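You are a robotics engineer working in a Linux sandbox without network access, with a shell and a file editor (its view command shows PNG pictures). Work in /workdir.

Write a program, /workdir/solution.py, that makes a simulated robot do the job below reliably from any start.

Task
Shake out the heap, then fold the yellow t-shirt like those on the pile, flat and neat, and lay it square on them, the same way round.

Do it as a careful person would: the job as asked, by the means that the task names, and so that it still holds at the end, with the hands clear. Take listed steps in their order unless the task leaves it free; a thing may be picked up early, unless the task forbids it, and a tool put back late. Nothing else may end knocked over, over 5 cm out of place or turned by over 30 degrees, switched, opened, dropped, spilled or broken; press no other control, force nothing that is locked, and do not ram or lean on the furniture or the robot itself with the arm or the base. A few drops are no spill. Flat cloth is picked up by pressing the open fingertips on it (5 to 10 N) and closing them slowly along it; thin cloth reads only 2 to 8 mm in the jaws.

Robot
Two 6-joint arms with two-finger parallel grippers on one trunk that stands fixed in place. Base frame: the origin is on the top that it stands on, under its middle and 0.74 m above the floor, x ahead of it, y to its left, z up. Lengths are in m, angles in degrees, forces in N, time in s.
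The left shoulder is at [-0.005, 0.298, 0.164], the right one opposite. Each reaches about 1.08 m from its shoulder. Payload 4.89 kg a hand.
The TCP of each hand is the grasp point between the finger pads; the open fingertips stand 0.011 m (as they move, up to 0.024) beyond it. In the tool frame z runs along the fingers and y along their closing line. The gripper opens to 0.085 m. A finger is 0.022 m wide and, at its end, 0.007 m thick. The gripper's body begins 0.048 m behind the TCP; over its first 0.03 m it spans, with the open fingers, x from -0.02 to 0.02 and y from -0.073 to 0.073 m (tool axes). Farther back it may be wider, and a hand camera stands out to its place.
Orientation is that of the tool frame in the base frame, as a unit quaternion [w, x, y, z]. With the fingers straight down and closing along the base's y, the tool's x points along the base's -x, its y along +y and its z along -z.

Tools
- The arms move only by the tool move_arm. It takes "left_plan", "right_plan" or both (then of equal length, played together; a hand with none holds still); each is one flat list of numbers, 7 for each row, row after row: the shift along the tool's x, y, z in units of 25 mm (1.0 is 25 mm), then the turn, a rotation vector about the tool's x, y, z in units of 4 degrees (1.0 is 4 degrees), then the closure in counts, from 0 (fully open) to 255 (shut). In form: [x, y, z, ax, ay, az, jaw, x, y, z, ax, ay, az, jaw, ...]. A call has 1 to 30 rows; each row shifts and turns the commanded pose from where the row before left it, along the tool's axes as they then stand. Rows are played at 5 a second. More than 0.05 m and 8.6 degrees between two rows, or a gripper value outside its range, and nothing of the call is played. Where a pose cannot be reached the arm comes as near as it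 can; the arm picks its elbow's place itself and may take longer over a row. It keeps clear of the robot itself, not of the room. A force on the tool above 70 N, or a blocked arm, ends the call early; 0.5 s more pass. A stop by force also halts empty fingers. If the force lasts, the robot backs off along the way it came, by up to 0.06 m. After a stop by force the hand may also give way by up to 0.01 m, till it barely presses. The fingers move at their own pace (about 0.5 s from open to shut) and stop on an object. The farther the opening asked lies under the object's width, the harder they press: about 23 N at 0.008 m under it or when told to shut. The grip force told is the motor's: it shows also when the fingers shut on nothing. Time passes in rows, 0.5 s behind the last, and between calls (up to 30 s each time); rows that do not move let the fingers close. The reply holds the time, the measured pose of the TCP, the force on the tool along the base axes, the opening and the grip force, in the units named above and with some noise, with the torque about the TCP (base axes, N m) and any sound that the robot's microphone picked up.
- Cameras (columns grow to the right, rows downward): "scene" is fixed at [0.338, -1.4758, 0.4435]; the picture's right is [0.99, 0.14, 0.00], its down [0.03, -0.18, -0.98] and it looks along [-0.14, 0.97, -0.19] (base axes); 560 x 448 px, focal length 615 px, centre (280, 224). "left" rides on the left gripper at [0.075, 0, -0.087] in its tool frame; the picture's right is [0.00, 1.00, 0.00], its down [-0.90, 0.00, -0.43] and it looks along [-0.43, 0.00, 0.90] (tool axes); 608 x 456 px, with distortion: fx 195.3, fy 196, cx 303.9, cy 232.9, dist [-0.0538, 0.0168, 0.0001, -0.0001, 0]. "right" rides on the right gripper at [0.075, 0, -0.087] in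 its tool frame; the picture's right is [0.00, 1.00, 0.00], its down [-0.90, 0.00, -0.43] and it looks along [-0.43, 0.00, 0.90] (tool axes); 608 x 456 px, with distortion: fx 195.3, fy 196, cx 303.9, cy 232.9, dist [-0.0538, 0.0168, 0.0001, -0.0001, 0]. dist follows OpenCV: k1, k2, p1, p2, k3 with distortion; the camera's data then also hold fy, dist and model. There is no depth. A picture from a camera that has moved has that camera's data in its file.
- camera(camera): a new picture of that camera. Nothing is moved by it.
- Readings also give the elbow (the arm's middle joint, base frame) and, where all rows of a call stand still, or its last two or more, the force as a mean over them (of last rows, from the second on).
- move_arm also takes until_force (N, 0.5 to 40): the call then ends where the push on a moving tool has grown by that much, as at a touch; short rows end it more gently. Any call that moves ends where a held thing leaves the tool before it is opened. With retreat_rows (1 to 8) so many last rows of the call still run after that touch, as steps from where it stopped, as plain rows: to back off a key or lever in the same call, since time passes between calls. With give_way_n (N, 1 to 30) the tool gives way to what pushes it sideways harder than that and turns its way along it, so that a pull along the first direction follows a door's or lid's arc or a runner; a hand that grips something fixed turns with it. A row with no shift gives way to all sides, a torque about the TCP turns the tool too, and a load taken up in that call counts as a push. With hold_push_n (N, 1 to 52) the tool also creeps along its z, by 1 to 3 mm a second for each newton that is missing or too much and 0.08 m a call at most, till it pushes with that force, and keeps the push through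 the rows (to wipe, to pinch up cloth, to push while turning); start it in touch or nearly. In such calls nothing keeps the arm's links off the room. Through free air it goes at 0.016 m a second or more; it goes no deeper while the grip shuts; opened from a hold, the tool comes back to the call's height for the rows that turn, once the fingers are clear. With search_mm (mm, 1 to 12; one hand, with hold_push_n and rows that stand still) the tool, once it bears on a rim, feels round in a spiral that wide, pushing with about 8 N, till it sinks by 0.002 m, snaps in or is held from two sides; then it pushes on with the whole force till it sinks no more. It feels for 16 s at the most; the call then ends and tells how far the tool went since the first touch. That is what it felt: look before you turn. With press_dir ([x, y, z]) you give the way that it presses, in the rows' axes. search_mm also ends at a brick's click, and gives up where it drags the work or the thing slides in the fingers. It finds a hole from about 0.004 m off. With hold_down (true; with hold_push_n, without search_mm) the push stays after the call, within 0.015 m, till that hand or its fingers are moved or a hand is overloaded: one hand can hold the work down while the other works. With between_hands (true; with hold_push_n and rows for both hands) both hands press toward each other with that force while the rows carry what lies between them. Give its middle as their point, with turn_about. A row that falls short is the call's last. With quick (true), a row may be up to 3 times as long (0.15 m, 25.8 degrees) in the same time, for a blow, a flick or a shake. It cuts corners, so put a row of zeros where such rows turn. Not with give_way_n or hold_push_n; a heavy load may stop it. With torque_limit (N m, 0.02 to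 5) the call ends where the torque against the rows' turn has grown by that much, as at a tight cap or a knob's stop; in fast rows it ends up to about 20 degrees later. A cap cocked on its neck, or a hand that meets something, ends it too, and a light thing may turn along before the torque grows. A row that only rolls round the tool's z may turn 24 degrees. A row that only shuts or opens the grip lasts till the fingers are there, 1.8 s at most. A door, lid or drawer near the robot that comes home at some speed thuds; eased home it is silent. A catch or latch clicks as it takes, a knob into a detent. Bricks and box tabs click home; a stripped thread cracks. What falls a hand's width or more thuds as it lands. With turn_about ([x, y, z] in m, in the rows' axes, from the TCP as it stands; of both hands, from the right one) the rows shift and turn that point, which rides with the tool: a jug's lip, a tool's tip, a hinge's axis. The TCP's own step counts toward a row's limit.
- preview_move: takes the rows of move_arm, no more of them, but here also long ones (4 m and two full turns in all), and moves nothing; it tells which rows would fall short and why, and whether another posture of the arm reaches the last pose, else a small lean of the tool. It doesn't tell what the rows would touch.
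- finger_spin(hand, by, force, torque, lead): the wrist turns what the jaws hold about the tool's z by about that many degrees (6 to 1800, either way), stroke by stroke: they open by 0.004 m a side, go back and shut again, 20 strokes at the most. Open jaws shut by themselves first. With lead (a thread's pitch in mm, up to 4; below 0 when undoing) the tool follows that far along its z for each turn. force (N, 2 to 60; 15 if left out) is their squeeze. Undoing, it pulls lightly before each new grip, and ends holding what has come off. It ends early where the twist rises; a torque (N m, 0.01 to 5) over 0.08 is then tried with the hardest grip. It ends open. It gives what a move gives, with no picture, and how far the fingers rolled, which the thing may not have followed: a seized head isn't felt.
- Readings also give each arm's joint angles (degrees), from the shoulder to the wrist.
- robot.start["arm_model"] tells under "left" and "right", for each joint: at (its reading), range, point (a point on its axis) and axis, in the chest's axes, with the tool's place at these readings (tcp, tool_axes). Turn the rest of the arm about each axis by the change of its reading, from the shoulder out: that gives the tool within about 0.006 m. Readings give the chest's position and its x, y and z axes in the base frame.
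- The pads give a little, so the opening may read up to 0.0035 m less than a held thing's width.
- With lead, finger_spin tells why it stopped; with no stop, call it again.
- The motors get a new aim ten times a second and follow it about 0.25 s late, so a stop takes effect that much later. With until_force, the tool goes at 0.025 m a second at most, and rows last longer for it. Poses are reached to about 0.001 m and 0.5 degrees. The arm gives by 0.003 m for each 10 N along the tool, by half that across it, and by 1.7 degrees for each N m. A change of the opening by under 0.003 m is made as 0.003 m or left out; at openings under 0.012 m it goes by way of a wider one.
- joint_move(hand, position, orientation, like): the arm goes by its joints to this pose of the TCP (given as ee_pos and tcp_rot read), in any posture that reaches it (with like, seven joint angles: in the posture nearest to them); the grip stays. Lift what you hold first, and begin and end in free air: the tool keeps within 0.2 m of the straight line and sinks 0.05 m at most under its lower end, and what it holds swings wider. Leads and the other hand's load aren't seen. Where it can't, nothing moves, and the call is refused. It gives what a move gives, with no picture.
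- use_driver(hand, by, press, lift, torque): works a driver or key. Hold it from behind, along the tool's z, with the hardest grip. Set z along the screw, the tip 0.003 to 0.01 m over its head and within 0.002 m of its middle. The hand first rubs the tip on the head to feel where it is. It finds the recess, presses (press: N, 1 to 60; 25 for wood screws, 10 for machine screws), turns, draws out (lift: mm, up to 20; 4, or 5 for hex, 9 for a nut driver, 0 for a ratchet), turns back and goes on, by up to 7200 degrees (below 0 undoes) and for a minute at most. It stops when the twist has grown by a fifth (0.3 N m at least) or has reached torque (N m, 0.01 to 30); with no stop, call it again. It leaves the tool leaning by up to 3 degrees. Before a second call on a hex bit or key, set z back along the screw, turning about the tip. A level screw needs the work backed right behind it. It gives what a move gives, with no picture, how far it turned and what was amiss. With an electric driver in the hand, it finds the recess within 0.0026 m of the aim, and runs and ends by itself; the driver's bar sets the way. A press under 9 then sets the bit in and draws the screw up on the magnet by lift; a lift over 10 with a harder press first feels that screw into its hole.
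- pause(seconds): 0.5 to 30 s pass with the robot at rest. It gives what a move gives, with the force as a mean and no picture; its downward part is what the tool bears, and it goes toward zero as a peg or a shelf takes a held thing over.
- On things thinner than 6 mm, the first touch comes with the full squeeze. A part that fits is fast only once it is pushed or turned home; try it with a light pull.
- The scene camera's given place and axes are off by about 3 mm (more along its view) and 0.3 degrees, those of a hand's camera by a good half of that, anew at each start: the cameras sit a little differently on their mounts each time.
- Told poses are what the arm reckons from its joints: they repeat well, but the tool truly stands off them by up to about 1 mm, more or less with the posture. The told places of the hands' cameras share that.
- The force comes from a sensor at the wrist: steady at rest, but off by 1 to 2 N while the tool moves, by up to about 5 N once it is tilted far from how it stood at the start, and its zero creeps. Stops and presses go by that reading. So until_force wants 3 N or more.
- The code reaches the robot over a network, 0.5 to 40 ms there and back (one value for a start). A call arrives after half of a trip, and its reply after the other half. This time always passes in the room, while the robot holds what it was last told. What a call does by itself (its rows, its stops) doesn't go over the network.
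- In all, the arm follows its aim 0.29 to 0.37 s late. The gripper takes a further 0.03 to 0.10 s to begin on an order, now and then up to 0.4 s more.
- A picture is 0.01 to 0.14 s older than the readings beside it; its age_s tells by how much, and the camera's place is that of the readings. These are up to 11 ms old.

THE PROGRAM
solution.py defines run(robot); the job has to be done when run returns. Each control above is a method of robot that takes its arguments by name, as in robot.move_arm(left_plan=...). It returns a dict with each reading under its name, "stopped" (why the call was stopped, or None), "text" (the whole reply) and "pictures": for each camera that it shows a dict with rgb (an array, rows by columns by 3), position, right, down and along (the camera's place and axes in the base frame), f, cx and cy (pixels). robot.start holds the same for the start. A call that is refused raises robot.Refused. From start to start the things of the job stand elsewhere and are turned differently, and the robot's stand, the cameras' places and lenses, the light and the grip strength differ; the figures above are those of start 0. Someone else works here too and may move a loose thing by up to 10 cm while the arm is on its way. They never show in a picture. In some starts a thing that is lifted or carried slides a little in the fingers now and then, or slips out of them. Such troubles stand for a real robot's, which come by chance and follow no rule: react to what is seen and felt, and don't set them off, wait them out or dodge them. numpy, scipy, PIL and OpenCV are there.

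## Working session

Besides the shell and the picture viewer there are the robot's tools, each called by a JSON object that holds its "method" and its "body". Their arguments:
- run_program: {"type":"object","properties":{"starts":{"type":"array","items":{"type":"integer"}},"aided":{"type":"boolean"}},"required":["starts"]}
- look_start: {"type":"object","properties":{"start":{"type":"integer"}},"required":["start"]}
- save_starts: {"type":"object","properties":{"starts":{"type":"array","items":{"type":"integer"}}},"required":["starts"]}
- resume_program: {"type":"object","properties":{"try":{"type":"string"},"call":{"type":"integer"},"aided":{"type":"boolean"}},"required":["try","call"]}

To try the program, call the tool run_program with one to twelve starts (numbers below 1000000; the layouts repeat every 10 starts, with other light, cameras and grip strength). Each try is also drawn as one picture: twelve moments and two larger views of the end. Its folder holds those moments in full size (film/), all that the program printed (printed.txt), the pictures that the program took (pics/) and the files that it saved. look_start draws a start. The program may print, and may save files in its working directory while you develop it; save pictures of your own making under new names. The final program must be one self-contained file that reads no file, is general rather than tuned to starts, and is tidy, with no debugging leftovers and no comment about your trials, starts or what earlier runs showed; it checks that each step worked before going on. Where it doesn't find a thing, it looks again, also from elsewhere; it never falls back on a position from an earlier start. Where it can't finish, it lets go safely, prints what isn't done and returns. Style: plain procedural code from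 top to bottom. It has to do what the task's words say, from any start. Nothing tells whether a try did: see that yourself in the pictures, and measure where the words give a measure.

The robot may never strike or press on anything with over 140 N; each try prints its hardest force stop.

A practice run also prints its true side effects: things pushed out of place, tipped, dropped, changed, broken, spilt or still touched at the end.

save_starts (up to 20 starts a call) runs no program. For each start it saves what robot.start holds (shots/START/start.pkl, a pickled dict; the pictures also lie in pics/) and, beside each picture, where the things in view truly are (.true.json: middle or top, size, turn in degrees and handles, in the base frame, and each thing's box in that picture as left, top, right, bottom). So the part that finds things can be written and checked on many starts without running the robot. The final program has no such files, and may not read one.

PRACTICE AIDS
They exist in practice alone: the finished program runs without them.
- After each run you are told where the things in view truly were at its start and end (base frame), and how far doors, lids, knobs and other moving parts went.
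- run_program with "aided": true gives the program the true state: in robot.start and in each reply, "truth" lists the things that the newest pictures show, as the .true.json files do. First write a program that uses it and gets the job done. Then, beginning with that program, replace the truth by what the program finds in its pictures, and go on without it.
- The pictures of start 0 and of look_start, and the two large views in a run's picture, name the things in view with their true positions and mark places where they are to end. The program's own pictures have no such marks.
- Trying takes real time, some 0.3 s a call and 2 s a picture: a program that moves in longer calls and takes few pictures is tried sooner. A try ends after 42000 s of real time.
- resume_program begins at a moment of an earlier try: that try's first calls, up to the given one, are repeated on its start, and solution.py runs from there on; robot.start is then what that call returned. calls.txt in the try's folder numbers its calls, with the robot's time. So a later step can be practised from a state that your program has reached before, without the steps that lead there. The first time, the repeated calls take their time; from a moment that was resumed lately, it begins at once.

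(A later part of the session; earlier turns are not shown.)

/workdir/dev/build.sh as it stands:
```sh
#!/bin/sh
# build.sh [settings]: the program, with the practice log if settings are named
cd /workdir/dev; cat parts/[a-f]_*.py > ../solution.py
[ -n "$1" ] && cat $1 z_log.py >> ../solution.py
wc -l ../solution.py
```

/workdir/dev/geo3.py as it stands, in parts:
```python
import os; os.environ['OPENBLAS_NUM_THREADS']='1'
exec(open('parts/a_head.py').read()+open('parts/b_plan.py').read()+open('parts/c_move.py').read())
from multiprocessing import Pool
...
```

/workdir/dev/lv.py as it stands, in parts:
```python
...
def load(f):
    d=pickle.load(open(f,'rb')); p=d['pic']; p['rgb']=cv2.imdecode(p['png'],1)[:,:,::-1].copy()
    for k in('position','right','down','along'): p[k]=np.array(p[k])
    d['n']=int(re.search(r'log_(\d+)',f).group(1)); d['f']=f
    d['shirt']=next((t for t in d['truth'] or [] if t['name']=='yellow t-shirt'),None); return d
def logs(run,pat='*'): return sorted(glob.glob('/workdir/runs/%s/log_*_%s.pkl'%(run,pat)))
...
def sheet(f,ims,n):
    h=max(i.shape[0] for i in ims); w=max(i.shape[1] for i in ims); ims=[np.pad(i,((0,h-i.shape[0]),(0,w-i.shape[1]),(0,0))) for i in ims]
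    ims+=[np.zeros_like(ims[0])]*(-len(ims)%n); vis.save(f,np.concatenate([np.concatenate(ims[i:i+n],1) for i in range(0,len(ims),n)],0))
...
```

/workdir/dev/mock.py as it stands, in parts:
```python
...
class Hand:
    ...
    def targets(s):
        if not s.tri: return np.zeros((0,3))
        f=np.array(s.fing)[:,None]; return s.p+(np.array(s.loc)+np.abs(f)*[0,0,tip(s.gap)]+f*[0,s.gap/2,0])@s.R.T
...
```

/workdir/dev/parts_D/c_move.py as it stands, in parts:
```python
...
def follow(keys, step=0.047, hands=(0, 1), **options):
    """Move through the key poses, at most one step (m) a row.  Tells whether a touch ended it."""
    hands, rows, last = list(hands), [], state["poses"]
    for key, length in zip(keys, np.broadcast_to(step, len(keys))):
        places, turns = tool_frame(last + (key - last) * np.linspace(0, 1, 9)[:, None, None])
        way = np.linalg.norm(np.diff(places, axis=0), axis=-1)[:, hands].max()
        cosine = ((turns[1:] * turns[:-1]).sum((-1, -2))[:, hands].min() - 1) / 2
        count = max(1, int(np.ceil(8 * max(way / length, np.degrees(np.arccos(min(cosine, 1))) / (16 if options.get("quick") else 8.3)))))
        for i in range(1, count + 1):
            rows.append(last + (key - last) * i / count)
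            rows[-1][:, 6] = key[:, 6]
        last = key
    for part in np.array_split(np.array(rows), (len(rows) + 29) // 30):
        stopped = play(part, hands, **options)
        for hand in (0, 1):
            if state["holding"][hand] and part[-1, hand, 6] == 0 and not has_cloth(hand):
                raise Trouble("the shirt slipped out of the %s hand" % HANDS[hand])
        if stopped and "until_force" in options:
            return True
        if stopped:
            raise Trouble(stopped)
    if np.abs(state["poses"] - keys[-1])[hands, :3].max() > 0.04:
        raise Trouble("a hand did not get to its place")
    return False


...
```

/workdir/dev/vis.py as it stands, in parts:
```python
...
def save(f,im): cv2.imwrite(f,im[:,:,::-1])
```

View /tmp/a.png

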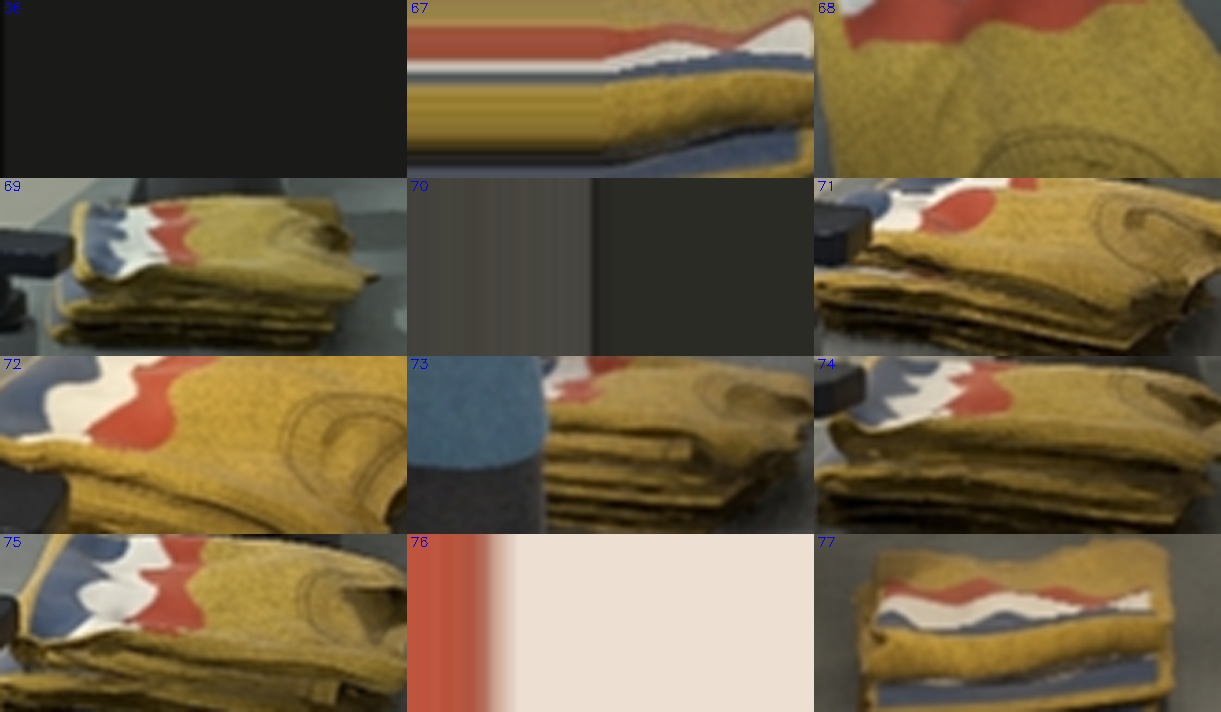

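View /tmp/b.png

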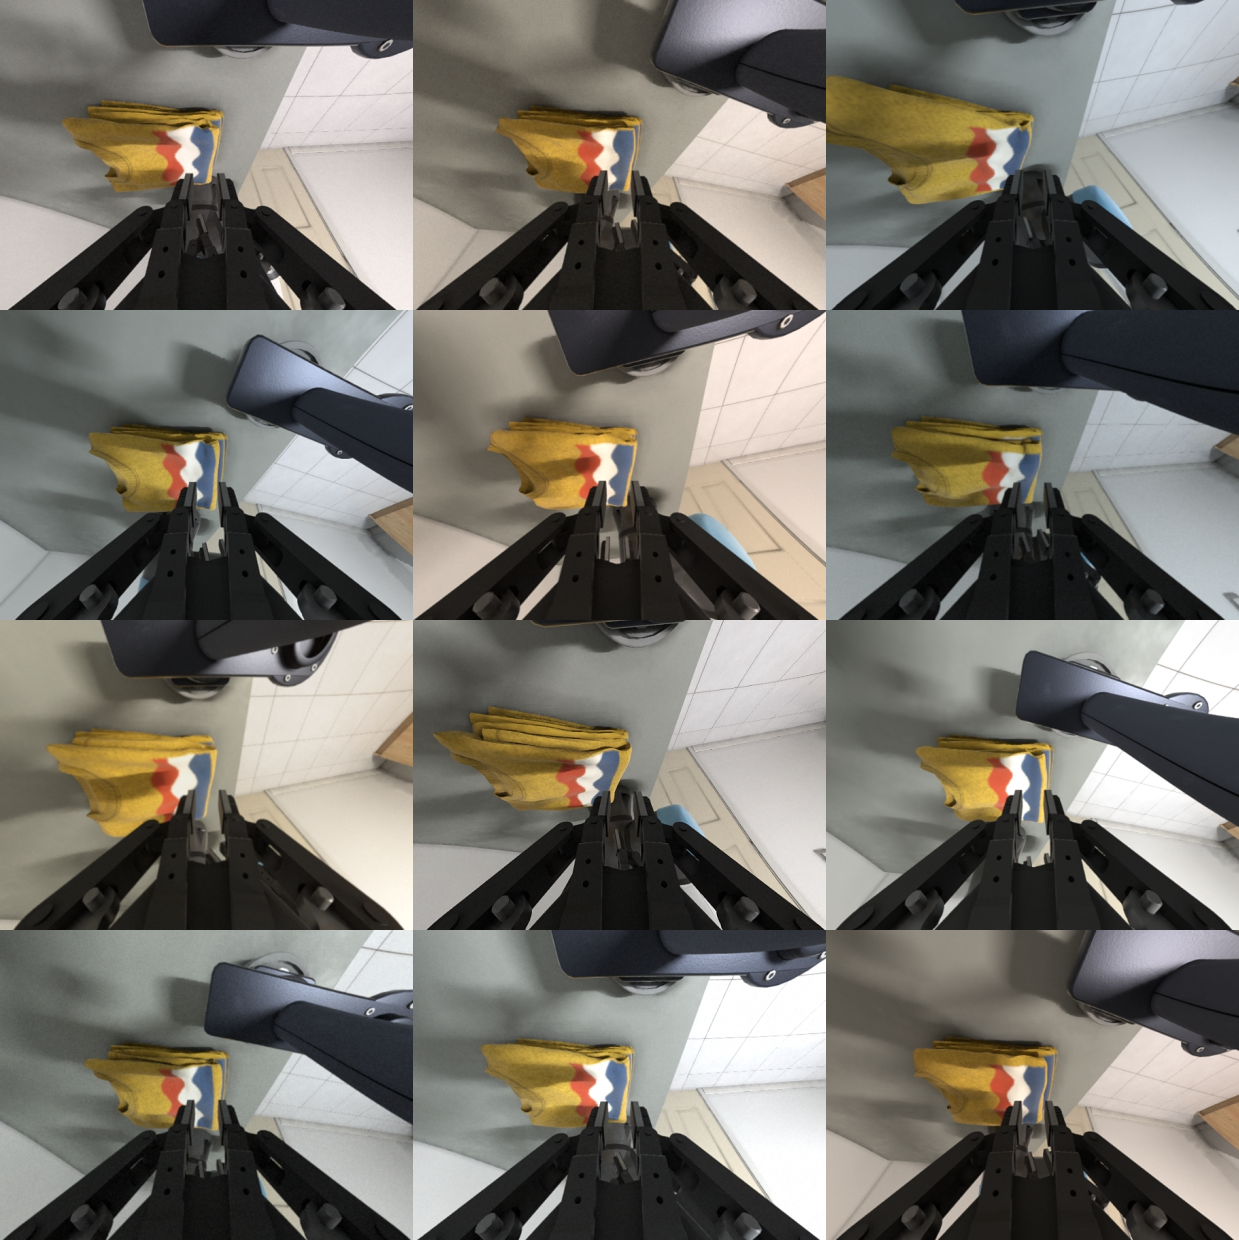

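```bash
cd /workdir/dev; python - <<'E'
from lv import *
fs=logs('016_start68','*')[-14:]
ims=[]
for f in fs:
    d=load(f)
    if 'still' in f or 'pinch' in f: continue
    im=d['pic']['rgb']; im=cv2.resize(im,(420,315),interpolation=cv2.INTER_AREA); cv2.putText(im,f.split('log_')[1][:-4],(3,12),0,0.45,(255,0,0)); ims.append(im)
    print(f.split('/')[-1],np.round(d['pic']['position'],3),np.round(d['poses'],3).tolist(), d['shirt'] and d['shirt']['top_z'])
sheet('/tmp/a.png',ims,3)
E
```

```text
log_213_x-stack_scene.pkl [ 0.509 -0.47   0.979] [[0.474, -0.105, 0.008, -173.114, 0.047, -4.942, 0.0], [0.351, -0.12, 0.007, 7.003, -0.021, -5.97, 0.0]] 0.271
log_214_x-stack_left.pkl [0.299 0.275 0.352] [[0.474, -0.105, 0.008, -173.114, 0.047, -4.942, 0.0], [0.351, -0.12, 0.007, 7.003, -0.021, -5.97, 0.0]] 0.271
log_215_x-stack_right.pkl [ 0.204 -0.014  0.334] [[0.474, -0.105, 0.008, -173.114, 0.047, -4.942, 0.0], [0.351, -0.12, 0.007, 7.003, -0.021, -5.97, 0.0]] 0.271
log_216_follow_pile_right.pkl [ 0.204 -0.014  0.334] [[0.302, 0.191, 0.246, -110.882, 17.021, -0.839, 0.0], [0.26, 0.074, 0.248, 68.317, -9.192, -15.953, 0.0]] 0.271
log_218_x-stack_scene.pkl [ 0.509 -0.47   0.979] [[0.302, 0.191, 0.246, -110.882, 17.021, -0.839, 0.0], [0.26, 0.074, 0.248, 68.317, -9.192, -15.953, 0.0]] 0.085
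log_219_x-stack_left.pkl [0.111 0.304 0.19 ] [[0.302, 0.191, 0.246, -110.882, 17.021, -0.839, 0.0], [0.26, 0.074, 0.248, 68.317, -9.192, -15.953, 0.0]] 0.085
log_220_x-stack_right.pkl [0.026 0.043 0.13 ] [[0.302, 0.191, 0.246, -110.882, 17.021, -0.839, 0.0], [0.26, 0.074, 0.248, 68.317, -9.192, -15.953, 0.0]] 0.085
log_222_x-let_go_scene.pkl [ 0.509 -0.47   0.979] [[0.095, 0.272, 0.06, -111.365, -1.757, 18.896, 0.023], [0.05, 0.155, 0.059, 69.934, 8.897, -23.81, 0.02]] 0.077
log_223_x-let_go_left.pkl [0.106 0.296 0.277] [[0.095, 0.272, 0.06, -111.365, -1.757, 18.896, 0.023], [0.05, 0.155, 0.059, 69.934, 8.897, -23.81, 0.02]] 0.077
log_224_x-let_go_right.pkl [0.06  0.021 0.21 ] [[0.095, 0.272, 0.06, -111.365, -1.757, 18.896, 0.023], [0.05, 0.155, 0.059, 69.934, 8.897, -23.81, 0.02]] 0.077
log_226_packet_on_pile_right.pkl [0.15  0.163 0.448] [[-0.05, 0.2, 0.3, -90.324, -0.082, 0.243, 0.04], [0.226, 0.162, 0.35, -0.344, -0.115, 0.114, 0.085]] 0.077
log_227_end_scene.pkl [ 0.509 -0.47   0.979] [[-0.05, 0.2, 0.3, -90.324, -0.082, 0.243, 0.04], [0.226, 0.162, 0.35, -0.344, -0.115, 0.114, 0.085]] 0.077
log_228_end_left.pkl [-0.049  0.275  0.41 ] [[-0.05, 0.2, 0.3, -90.324, -0.082, 0.243, 0.04], [0.226, 0.162, 0.35, -0.344, -0.115, 0.114, 0.085]] 0.077
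```

View /tmp/a.png

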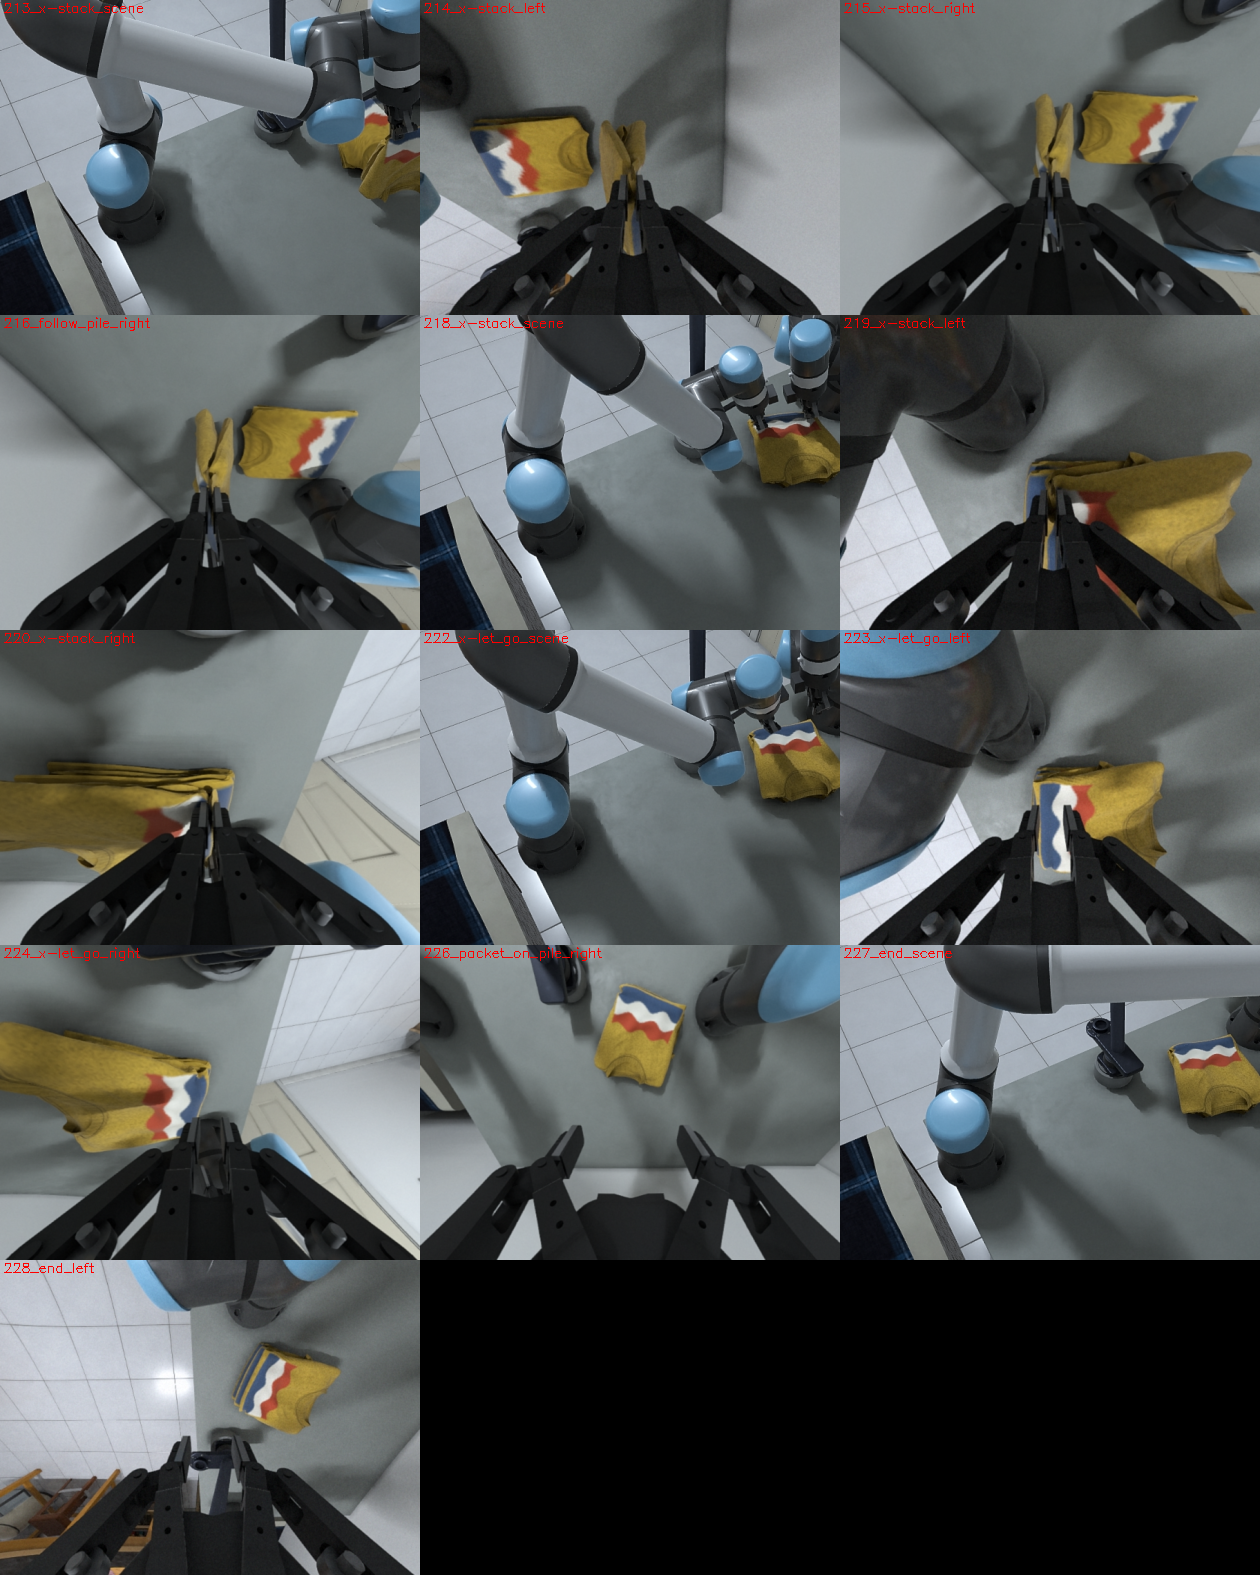

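```bash
cd /workdir/dev; ./build.sh; python -m pyflakes ../solution.py 2>&1 | head; awk 'length>130' ../solution.py | wc -l; python - <<'E'
import ast,re
src=open('/workdir/solution.py').read(); t=ast.parse(src)
names=[n.name for n in t.body if isinstance(n,(ast.FunctionDef,ast.ClassDef))]
for n in t.body:
    if isinstance(n,ast.Assign):
        for x in ast.walk(n.targets[0]):
            if isinstance(x,ast.Name): names.append(x.id)
print('unused:',[n for n in names if len(re.findall(r'\b%s\b'%n,src))<2])
print([w for w in ('truth','open(','pickle','start0','trial') if w in src])
E
grep -n "trial" ../solution.py; cp ../solution.py /workdir/dev/tidy_D.py
```

```text
1177 ../solution.py
python3.13: No module named pyflakes
1
unused: ['run']
['trial']
622:    return settle(pose, lambda trial: misfit(trial, patch))
643:    return settle(pose, lambda trial: sample(patch["distance"], place(trial, body)))
```

```bash
cd /workdir/dev; sed -i 's/lambda trial: misfit(trial, patch)/lambda guess: misfit(guess, patch)/; s/lambda trial: sample(patch\["distance"\], place(trial, body))/lambda guess: sample(patch["distance"], place(guess, body))/' parts/d_see.py
python - <<'E'
p='parts/c_move.py'; s=open(p).read()
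old='''        count = max(1, int(np.ceil(8 * max(way / length, np.degrees(np.arccos(min(cosine, 1))) / (16 if options.get("quick") else 8.3)))))
'''
new='''        turn = np.degrees(np.arccos(min(cosine, 1))) / (16 if options.get("quick") else 8.3)
        count = max(1, int(np.ceil(8 * max(way / length, turn))))
'''
assert old in s; open(p,'w').write(s.replace(old,new))
E
./build.sh; cp ../solution.py tidy_D.py; head -30 smoke.py; timeout 500 python smoke.py 2>&1 | tail -15
```

```text
1178 ../solution.py
"""smoke.py seed...: the built solution.py on the offline cloth"""
import mock,sys,os,io,contextlib,traceback,time,numpy as np
from multiprocessing import Pool
def one(seed):
    d='/tmp/smoke/start%d'%seed; os.system('rm -rf %s; mkdir -p %s'%(d,d)); os.chdir(d); g={}; exec(open('/workdir/solution.py').read(),g); t=time.time()
    m=mock.Mock(seed,mock.Cloth(h=0.016,dt=0.001,B=4e-6),slip=float(os.environ.get('SLIP',0))); g['PATIENCE']=int(os.environ.get('PATIENCE',300))
    with open('printed.txt','w') as out, contextlib.redirect_stdout(out):
        try: g['run'](m)
        except Exception: traceback.print_exc(file=out)
        print('t=%.0f awake %.0f cpu %.0f'%(m.t,m.awake,time.time()-t))
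if __name__=='__main__': Pool(2).map(one,[int(a) for a in sys.argv[1:]],1)
```

```bash
cd /workdir/dev; PATIENCE=60 timeout 550 python smoke.py 1 2; tail -5 /tmp/smoke/start1/printed.txt /tmp/smoke/start2/printed.txt
```

```text
tail: option used in invalid context -- 5
```

```bash
for s in 1 2; do tail -n 5 /tmp/smoke/start$s/printed.txt; done
```

```text
Not done: the shirt is not spread out, not folded and not on the pile
t=84 awake 77 cpu 63
Not done: the shirt is not spread out, not folded and not on the pile
t=82 awake 82 cpu 57
```

{"method": "run_program", "body": {"starts": [78,79,80,81,82,83,84,85,86,87,88,89], "aided": false}}

```text
start 78: the program ran to its end; ended at 372 s after 149 calls; force stops 0; side effects: none; picture: runs/017_start78/film.png
truly, at the start (base frame, m): yellow t-shirt middle [0.137, -0.201, 0.03], its own corners (two of the hem, then the upper outer ends) [[0.145, -0.272, 0.002], [0.139, -0.217, 0.001], [0.239, -0.165, 0.001], [0.062, -0.261, 0.001]], the middle of its top edge [0.164, -0.114, 0.004], 20% lying open
truly, at the end (base frame, m): yellow t-shirt middle [0.151, 0.2, 0.054], its own corners (two of the hem, then the upper outer ends) [[0.245, 0.212, 0.063], [0.237, 0.14, 0.046], [0.209, 0.229, 0.065], [0.175, 0.292, 0.054]], the middle of its top edge [0.254, 0.152, 0.043], 27% lying open; folded yellow t-shirt middle [0.147, 0.191, 0.031], turned -111.0 degrees; folded yellow t-shirt middle [0.146, 0.198, 0.01], turned -114.0 degrees

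start 79: the program ran to its end; ended at 262 s after 110 calls; force stops 0; side effects: none; picture: runs/017_start79/film.png
truly, at the start (base frame, m): yellow t-shirt middle [0.137, -0.201, 0.03], its own corners (two of the hem, then the upper outer ends) [[0.145, -0.272, 0.002], [0.139, -0.217, 0.001], [0.239, -0.165, 0.001], [0.062, -0.261, 0.001]], the middle of its top edge [0.164, -0.114, 0.004], 20% lying open
truly, at the end (base frame, m): yellow t-shirt middle [0.117, 0.202, 0.054], its own corners (two of the hem, then the upper outer ends) [[0.181, 0.269, 0.064], [0.208, 0.216, 0.057], [0.162, 0.229, 0.05], [0.093, 0.29, 0.051]], the middle of its top edge [0.22, 0.235, 0.047], 29% lying open; folded yellow t-shirt middle [0.117, 0.197, 0.031], turned -72.0 degrees; folded yellow t-shirt middle [0.115, 0.204, 0.01], turned -75.0 degrees

start 80: the program ran to its end; ended at 186 s after 80 calls; force stops 0; side effects: none; picture: runs/017_start80/film.png
truly, at the start (base frame, m): yellow t-shirt middle [0.166, -0.209, 0.03], its own corners (two of the hem, then the upper outer ends) [[0.203, -0.225, 0.001], [0.151, -0.228, 0.001], [0.053, -0.229, 0.001], [0.206, -0.15, 0.001]], the middle of its top edge [0.147, -0.223, 0.046], 20% lying open; folded yellow t-shirt middle [0.151, 0.176, 0.031], turned -105.0 degrees
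truly, at the end (base frame, m): yellow t-shirt middle [0.156, 0.185, 0.056], its own corners (two of the hem, then the upper outer ends) [[0.244, 0.193, 0.062], [0.243, 0.133, 0.053], [0.193, 0.182, 0.073], [0.179, 0.235, 0.05]], the middle of its top edge [0.254, 0.158, 0.052], 26% lying open; folded yellow t-shirt middle [0.151, 0.176, 0.031], turned -105.0 degrees; folded yellow t-shirt middle [0.149, 0.179, 0.01], turned -107.0 degrees

start 81: the program ran to its end; ended at 363 s after 157 calls; force stops 0; side effects: none; picture: runs/017_start81/film.png
truly, at the start (base frame, m): yellow t-shirt middle [0.166, -0.209, 0.03], its own corners (two of the hem, then the upper outer ends) [[0.203, -0.225, 0.001], [0.151, -0.228, 0.001], [0.053, -0.229, 0.001], [0.206, -0.15, 0.001]], the middle of its top edge [0.147, -0.223, 0.046], 20% lying open
truly, at the end (base frame, m): yellow t-shirt middle [0.106, 0.192, 0.057], its own corners (two of the hem, then the upper outer ends) [[0.188, 0.232, 0.051], [0.19, 0.19, 0.058], [0.138, 0.253, 0.065], [0.124, 0.247, 0.051]], the middle of its top edge [0.217, 0.172, 0.043], 26% lying open; folded yellow t-shirt middle [0.109, 0.188, 0.031], turned -93.0 degrees; folded yellow t-shirt middle [0.108, 0.189, 0.01], turned -95.0 degrees

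start 82: the program ran to its end; ended at 456 s after 194 calls; force stops 0; side effects: none; picture: runs/017_start82/film.png
truly, at the start (base frame, m): yellow t-shirt middle [0.166, -0.209, 0.03], its own corners (two of the hem, then the upper outer ends) [[0.203, -0.225, 0.001], [0.151, -0.228, 0.001], [0.053, -0.229, 0.001], [0.206, -0.15, 0.001]], the middle of its top edge [0.147, -0.223, 0.046], 20% lying open
truly, at the end (base frame, m): yellow t-shirt middle [0.088, 0.187, 0.055], its own corners (two of the hem, then the upper outer ends) [[0.173, 0.217, 0.052], [0.175, 0.163, 0.06], [0.145, 0.23, 0.061], [0.118, 0.184, 0.049]], the middle of its top edge [0.197, 0.171, 0.044], 27% lying open; folded yellow t-shirt middle [0.09, 0.182, 0.031], turned -95.0 degrees; folded yellow t-shirt middle [0.088, 0.181, 0.01], turned -98.0 degrees

start 83: the program ran to its end; ended at 254 s after 111 calls; force stops 0; side effects: none; picture: runs/017_start83/film.png
truly, at the start (base frame, m): yellow t-shirt middle [0.166, -0.209, 0.03], its own corners (two of the hem, then the upper outer ends) [[0.203, -0.225, 0.001], [0.151, -0.228, 0.001], [0.053, -0.229, 0.001], [0.206, -0.15, 0.001]], the middle of its top edge [0.147, -0.223, 0.046], 20% lying open
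truly, at the end (base frame, m): yellow t-shirt middle [0.124, 0.214, 0.056], its own corners (two of the hem, then the upper outer ends) [[0.217, 0.207, 0.048], [0.21, 0.155, 0.049], [0.154, 0.192, 0.065], [0.141, 0.247, 0.054]], the middle of its top edge [0.23, 0.182, 0.046], 27% lying open; folded yellow t-shirt middle [0.129, 0.205, 0.031], turned -106.0 degrees; folded yellow t-shirt middle [0.127, 0.209, 0.01], turned -109.0 degrees

start 84: the program ran to its end; ended at 43 s after 25 calls; force stops 0; side effects: none; picture: runs/017_start84/film.png
truly, at the start (base frame, m): yellow t-shirt middle [0.137, -0.201, 0.03], its own corners (two of the hem, then the upper outer ends) [[0.145, -0.272, 0.002], [0.139, -0.217, 0.001], [0.239, -0.165, 0.001], [0.062, -0.261, 0.001]], the middle of its top edge [0.164, -0.114, 0.004], 20% lying open
truly, at the end (base frame, m): yellow t-shirt middle [0.434, -0.128, 0.027], its own corners (two of the hem, then the upper outer ends) [[0.361, -0.127, 0.004], [0.445, -0.179, 0.001], [0.465, -0.098, 0.001], [0.38, -0.158, 0.012]], the middle of its top edge [0.372, -0.055, 0.005], 20% lying open
A step failed: stopped in row 3 (left hand): the arm was blocked (forearm on something outside); the commanded pose is now the measured one
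A step failed: stopped in row 7 (left hand): the arm was blocked (forearm on something outside); the commanded pose is now the measured one
A step failed: a hand did not get to its place
A step failed: a hand did not get to its place
A step failed: a hand did not get to its place
A step failed: a hand did not get to its place
A step failed: a hand did not get to its place
A step failed: a hand did not get to its place
A step failed: a hand did not get to its place
A step failed: a hand did not get to its place
A step failed: a hand did not get to its place
A step failed: a hand did not get to its place
A step failed: a hand did not get to its place
A step failed: a hand did not get to its place
A step failed: a hand did not get to its place
Not done: the shirt is not spread out, not folded and not on the pile

start 85: the program ran to its end; ended at 408 s after 175 calls; force stops 0; side effects: none; picture: runs/017_start85/film.png
truly, at the start (base frame, m): yellow t-shirt middle [0.166, -0.209, 0.03], its own corners (two of the hem, then the upper outer ends) [[0.203, -0.225, 0.001], [0.151, -0.228, 0.001], [0.053, -0.229, 0.001], [0.206, -0.15, 0.001]], the middle of its top edge [0.147, -0.223, 0.046], 20% lying open
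truly, at the end (base frame, m): yellow t-shirt middle [0.118, 0.182, 0.056], its own corners (two of the hem, then the upper outer ends) [[0.186, 0.189, 0.051], [0.191, 0.178, 0.053], [0.122, 0.223, 0.061], [0.124, 0.251, 0.053]], the middle of its top edge [0.23, 0.207, 0.048], 27% lying open; folded yellow t-shirt middle [0.123, 0.176, 0.031], turned -81.0 degrees; folded yellow t-shirt middle [0.122, 0.185, 0.01], turned -83.0 degrees

start 86: the program ran to its end; ended at 319 s after 130 calls; force stops 0; side effects: none; picture: runs/017_start86/film.png
truly, at the start (base frame, m): yellow t-shirt middle [0.137, -0.201, 0.03], its own corners (two of the hem, then the upper outer ends) [[0.145, -0.272, 0.002], [0.139, -0.217, 0.001], [0.239, -0.165, 0.001], [0.062, -0.261, 0.001]], the middle of its top edge [0.164, -0.114, 0.004], 20% lying open
truly, at the end (base frame, m): yellow t-shirt middle [0.118, 0.207, 0.053], its own corners (two of the hem, then the upper outer ends) [[0.184, 0.246, 0.051], [0.21, 0.19, 0.055], [0.156, 0.229, 0.053], [0.192, 0.17, 0.052]], the middle of its top edge [0.224, 0.176, 0.043], 28% lying open; folded yellow t-shirt middle [0.121, 0.205, 0.031], turned -93.0 degrees; folded yellow t-shirt middle [0.119, 0.205, 0.01], turned -96.0 degrees

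start 87: the program ran to its end; ended at 297 s after 124 calls; force stops 0; side effects: none; picture: runs/017_start87/film.png
truly, at the start (base frame, m): yellow t-shirt middle [0.137, -0.201, 0.03], its own corners (two of the hem, then the upper outer ends) [[0.145, -0.272, 0.002], [0.139, -0.217, 0.001], [0.239, -0.165, 0.001], [0.062, -0.261, 0.001]], the middle of its top edge [0.164, -0.114, 0.004], 20% lying open
truly, at the end (base frame, m): yellow t-shirt middle [0.117, 0.221, 0.055], its own corners (two of the hem, then the upper outer ends) [[0.187, 0.269, 0.062], [0.207, 0.214, 0.058], [0.137, 0.274, 0.063], [0.115, 0.314, 0.052]], the middle of its top edge [0.23, 0.233, 0.043], 28% lying open; folded yellow t-shirt middle [0.122, 0.216, 0.031], turned -76.0 degrees; folded yellow t-shirt middle [0.12, 0.225, 0.01], turned -78.0 degrees

start 88: the program ran to its end; ended at 328 s after 137 calls; force stops 0; side effects: none; picture: runs/017_start88/film.png
truly, at the start (base frame, m): yellow t-shirt middle [0.137, -0.201, 0.03], its own corners (two of the hem, then the upper outer ends) [[0.145, -0.272, 0.002], [0.139, -0.217, 0.001], [0.239, -0.165, 0.001], [0.062, -0.261, 0.001]], the middle of its top edge [0.164, -0.114, 0.004], 20% lying open
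truly, at the end (base frame, m): yellow t-shirt middle [0.143, 0.202, 0.055], its own corners (two of the hem, then the upper outer ends) [[0.228, 0.192, 0.063], [0.216, 0.138, 0.051], [0.212, 0.226, 0.068], [0.157, 0.242, 0.058]], the middle of its top edge [0.242, 0.156, 0.043], 26% lying open; folded yellow t-shirt middle [0.147, 0.191, 0.031], turned -111.0 degrees; folded yellow t-shirt middle [0.146, 0.198, 0.01], turned -114.0 degrees

start 89: the program ran to its end; ended at 390 s after 168 calls; force stops 0; side effects: none; picture: runs/017_start89/film.png
truly, at the start (base frame, m): yellow t-shirt middle [0.137, -0.201, 0.03], its own corners (two of the hem, then the upper outer ends) [[0.145, -0.272, 0.002], [0.139, -0.217, 0.001], [0.239, -0.165, 0.001], [0.062, -0.261, 0.001]], the middle of its top edge [0.164, -0.114, 0.004], 20% lying open
truly, at the end (base frame, m): yellow t-shirt middle [0.121, 0.202, 0.055], its own corners (two of the hem, then the upper outer ends) [[0.182, 0.248, 0.059], [0.203, 0.205, 0.052], [0.166, 0.216, 0.047], [0.104, 0.292, 0.043]], the middle of its top edge [0.229, 0.233, 0.036], 28% lying open; folded yellow t-shirt middle [0.115, 0.197, 0.031], turned -72.0 degrees; folded yellow t-shirt middle [0.114, 0.204, 0.01], turned -75.0 degrees
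```

```bash
cd /workdir/runs/017_start84; ls . pics film; cat calls.txt | cut -c1-400; cat printed.txt | head -5
```

```text
.:
calls.txt
film
film.png
pics
printed.txt
solution.py

film:
00_0s.png
01_5s.png
02_5s.png
03_10s.png
04_16s.png
05_22s.png
06_22s.png
07_27s.png
08_33s.png
09_39s.png
10_39s.png
11_43s.png

pics:
000_left.json
000_left.png
000_right.json
000_right.png
000_scene.json
000_scene.png
002_left.json
002_left.png
005_left.json
005_left.png
008_left.json
008_left.png
1 1.9 s move_arm
2 1.9 s camera
3 5.0 s move_arm
4 5.0 s camera
5 10.3 s move_arm
6 10.4 s camera
7 11.5 s move_arm
8 13.7 s move_arm
9 16.3 s move_arm
10 20.1 s move_arm
11 22.1 s move_arm
12 25.1 s move_arm
13 26.2 s move_arm
14 27.3 s move_arm
15 28.7 s move_arm
16 30.2 s move_arm
17 31.8 s move_arm
18 33.4 s move_arm
19 34.8 s move_arm
20 36.1 s move_arm
21 37.6 s move_arm
22 39.0 s move_arm
23 40.4 s move_arm
24 41.9 s move_arm
25 43.3 s move_arm
A step failed: stopped in row 3 (left hand): the arm was blocked (forearm on something outside); the commanded pose is now the measured one
A step failed: stopped in row 7 (left hand): the arm was blocked (forearm on something outside); the commanded pose is now the measured one
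A step failed: a hand did not get to its place
A step failed: a hand did not get to its place
A step failed: a hand did not get to its place
```

View /workdir/runs/017_start84/film.png

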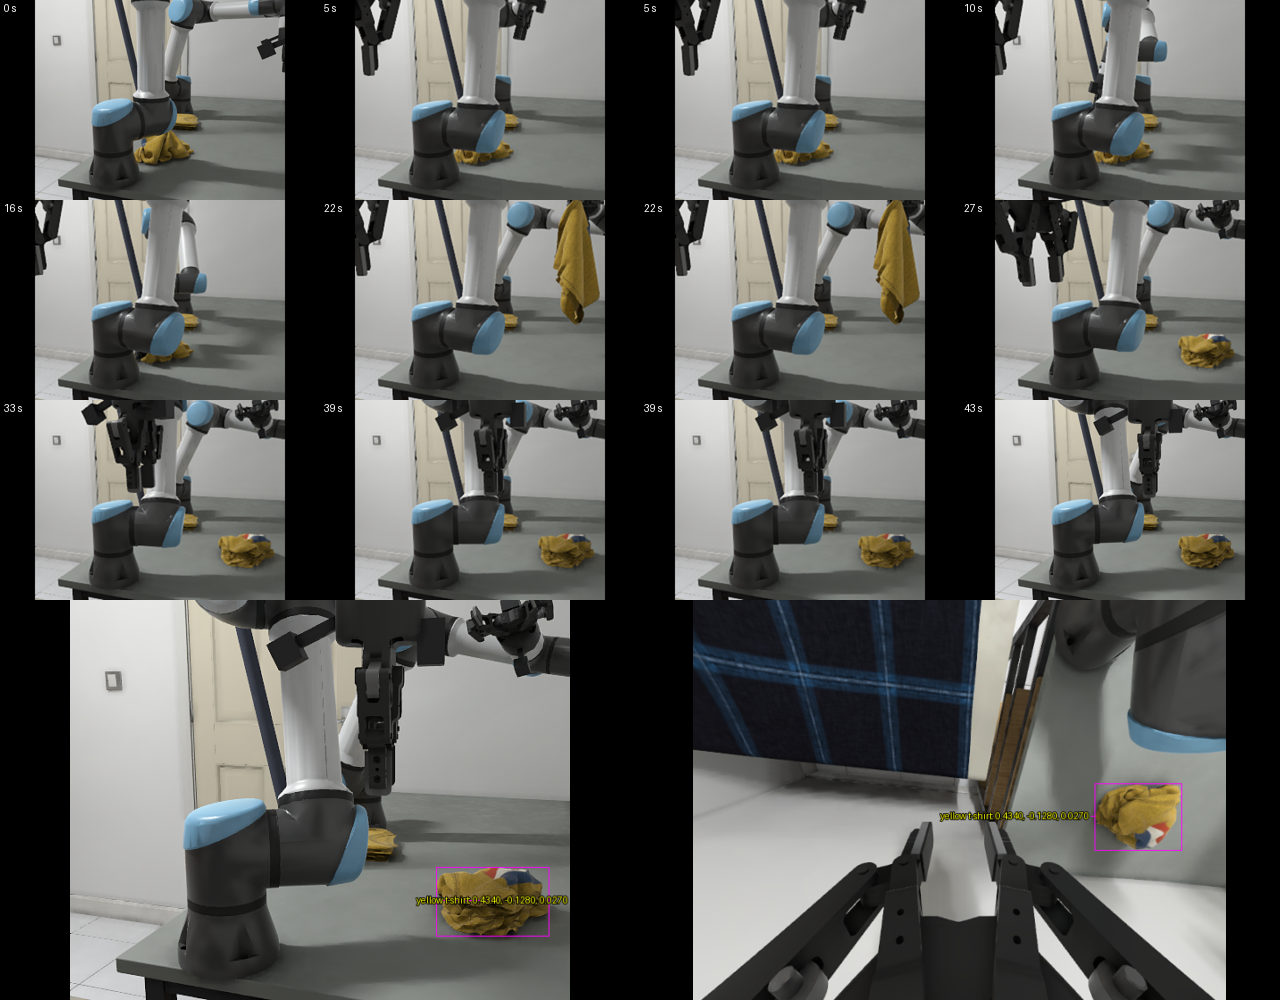

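```bash
cd /workdir/dev; cat ../runs/017_start84/pics/008_left.json; echo; cat z_dry.py | head -60; cat ex.py; sed -n 1,60p kin.py
```

```text
{"position": [0.1574, -0.2212, 0.2127], "right": [0.6117, -0.791, 0.0058], "down": [-0.6001, -0.4593, 0.655], "along": [-0.5154, -0.4041, -0.7557], "f": 195.3, "cx": 303.9, "cy": 232.9, "fy": 196.0, "dist": [-0.0538, 0.0168, 0.0001, -0.0001, 0], "model": "radial", "age_s": 0.015}


# ================================================================ practice: empty-handed rehearsal
SPREAD_HOURS, FOLD_HOURS = 1, 1
CASES = [[[0.312, -0.184, 36.043], [0.58, 0.154, -110.787]], [[0.578, 0.072, -157.084], [0.152, -0.02, 5.258]], [[0.272, -0.196, 31.3], [0.61, 0.144, -123.781]], [[0.288, -0.174, 31.649], [0.604, 0.168, -115.849]], [[0.29, -0.176, 24.192], [0.61, 0.164, -107.629]], [[0.142, -0.024, -1.339], [0.608, 0.08, -157.321]], [[0.33, -0.112, 23.989], [0.562, 0.144, -78.43]], [[0.482, -0.354, 65.756], [0.328, -0.004, -41.645]], [[0.178, -0.038, 9.913], [0.578, 0.056, -154.86]], [[0.298, 0.058, -49.315], [0.516, -0.368, 105.634]], [[0.314, -0.132, 21.745], [0.586, 0.146, -104.92]], [[0.498, -0.352, 70.325], [0.32, 0.046, -46.709]], [[0.298, -0.182, 32.933], [0.592, 0.146, -104.537]], [[0.28, -0.194, 26.716], [0.586, 0.13, -97.612]]]
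def variant(number): return dict(NUMBER=number)
def has_cloth(hand): return state['poses'][hand, 6] < 0.005
def still_there(*a): return True
def pinch(key, hands, thick=False):
    key = key.copy(); key[hands, 2] += 0.05; key[hands, 6] = 0; follow([key]); state['holding'] = [True, True]
def end_grip(shirt, end):
    inward = min(shirt, key=lambda c: np.linalg.norm(c[:2] - end))[2]
    return end + 0.02 * heading(inward), inward
def run(robot):
    begin(robot); draw_pattern(); find_pile(); goal = spreading_place()
    def step(f, *a):
        try: f(*a)
        except (Trouble, robot.Refused) as e:
            say('FAILED', f, e); print('FAILED', e); state['holding'] = [False, False]
    for k in (NUMBER % 10, 10 + NUMBER % 4):
        case = np.array(CASES[k]); look(WORK_SPOT); print(case); step(lay_between, case, case[:, :2])
    look(WORK_SPOT); find_pile()
    packet = dict(state['pile'], heading=goal[2] - 180, back=place(goal, [(0, 0.222)])[0], length=0.22, width=0.174)
    step(stack, None, packet, 0.0)
    step(packet_on_pile, state['pile']); print(state['reply']['left_joint angles'])
import sys; sys.path.insert(0,'/workdir/dev')
import mock
from mock import Mock, Cloth, rend, sheet, os, pickle
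from multiprocessing import Pool
import glob, time
exec(''.join(open(f).read() for f in sorted(glob.glob('/workdir/dev/parts/[a-y]_*.py'))))
np.set_printoptions(precision=3,suppress=True,linewidth=200)
def setup(seed=0,flat=None,free=False,**kw):
    cl=Cloth(**kw)
    if flat: cl.flat(*flat)
    m=Mock(seed,cl,'keep' if flat else None)
    if free: m.say=lambda *a:0; m.free=True
    begin(m); return m,cl
import numpy as np, pickle
from scipy.spatial.transform import Rotation as Rot
st=pickle.load(open('/workdir/shots/0/start.pkl','rb'))
AM=st['arm_model']; CH=np.array([0,0,0.164])
IDX=[0,1,3,4,5,6]
def fk(h,q):
    m=AM[h]; R=np.eye(3); t=np.zeros(3); pts=[]; axs=[]
    for k,i in enumerate(IDX):
        p=np.array(m['point'][i])+CH; a=np.array(m['axis'][i]); a=a/np.linalg.norm(a)
        pts.append(R@p+t); axs.append(R@a)
        r=Rot.from_rotvec(a*np.radians(q[k]-m['at'][i])).as_matrix()
        t=R@(p-r@p)+t; R=R@r
    return R@(np.array(m['tcp'])+CH)+t, R@np.array(m['tool_axes']).T, np.array(pts), np.array(axs)
def q0(h): return np.array([AM[h]['at'][i] for i in IDX])
def rng(h): return np.array([AM[h]['range'][i] for i in IDX])
def ik(h,p,R,q,it=30):
    q=np.array(q,float)
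    for _ in range(it):
        P,RR,pts,axs=fk(h,q)
        e=np.r_[p-P,0.3*Rot.from_matrix(R@RR.T).as_rotvec()]
        if np.linalg.norm(e)<2e-4: break
        J=np.r_[np.cross(axs,P-pts).T,0.3*axs.T]
        dq=np.degrees(J.T@np.linalg.solve(J@J.T+1e-4*np.eye(6),e))
        q+=dq*min(1,15/np.abs(dq).max())
    return q,np.linalg.norm(e)
def follow(h,p,R,q=None,n=12):
    q=q0(h) if q is None else q
    P,RR,_,_=fk(h,q); rv=Rot.from_matrix(RR.T@R).as_rotvec()
    for t in np.arange(1,n+1)/n:
        q,e=ik(h,P+(np.array(p)-P)*t,RR@Rot.from_rotvec(rv*t).as_matrix(),q)
    return q,e
```

```bash
cd /workdir/runs; grep -l "blocked" */printed.txt */trace.txt 2>/dev/null; grep -h "blocked" */trace.txt 2>/dev/null | cut -c1-330 | head -20; python - <<'E'
from PIL import Image
ims=[Image.open('017_start84/film/'+f) for f in ('04_16s.png','05_22s.png','07_27s.png','11_43s.png')]
o=Image.new('RGB',(1280,800))
for i,m in enumerate(ims): o.paste(m,(640*(i%2),400*(i//2)))
o.save('/tmp/a.png')
E
```

```text
006_start13/printed.txt
006_start21/printed.txt
006_start23/printed.txt
017_start84/printed.txt
```

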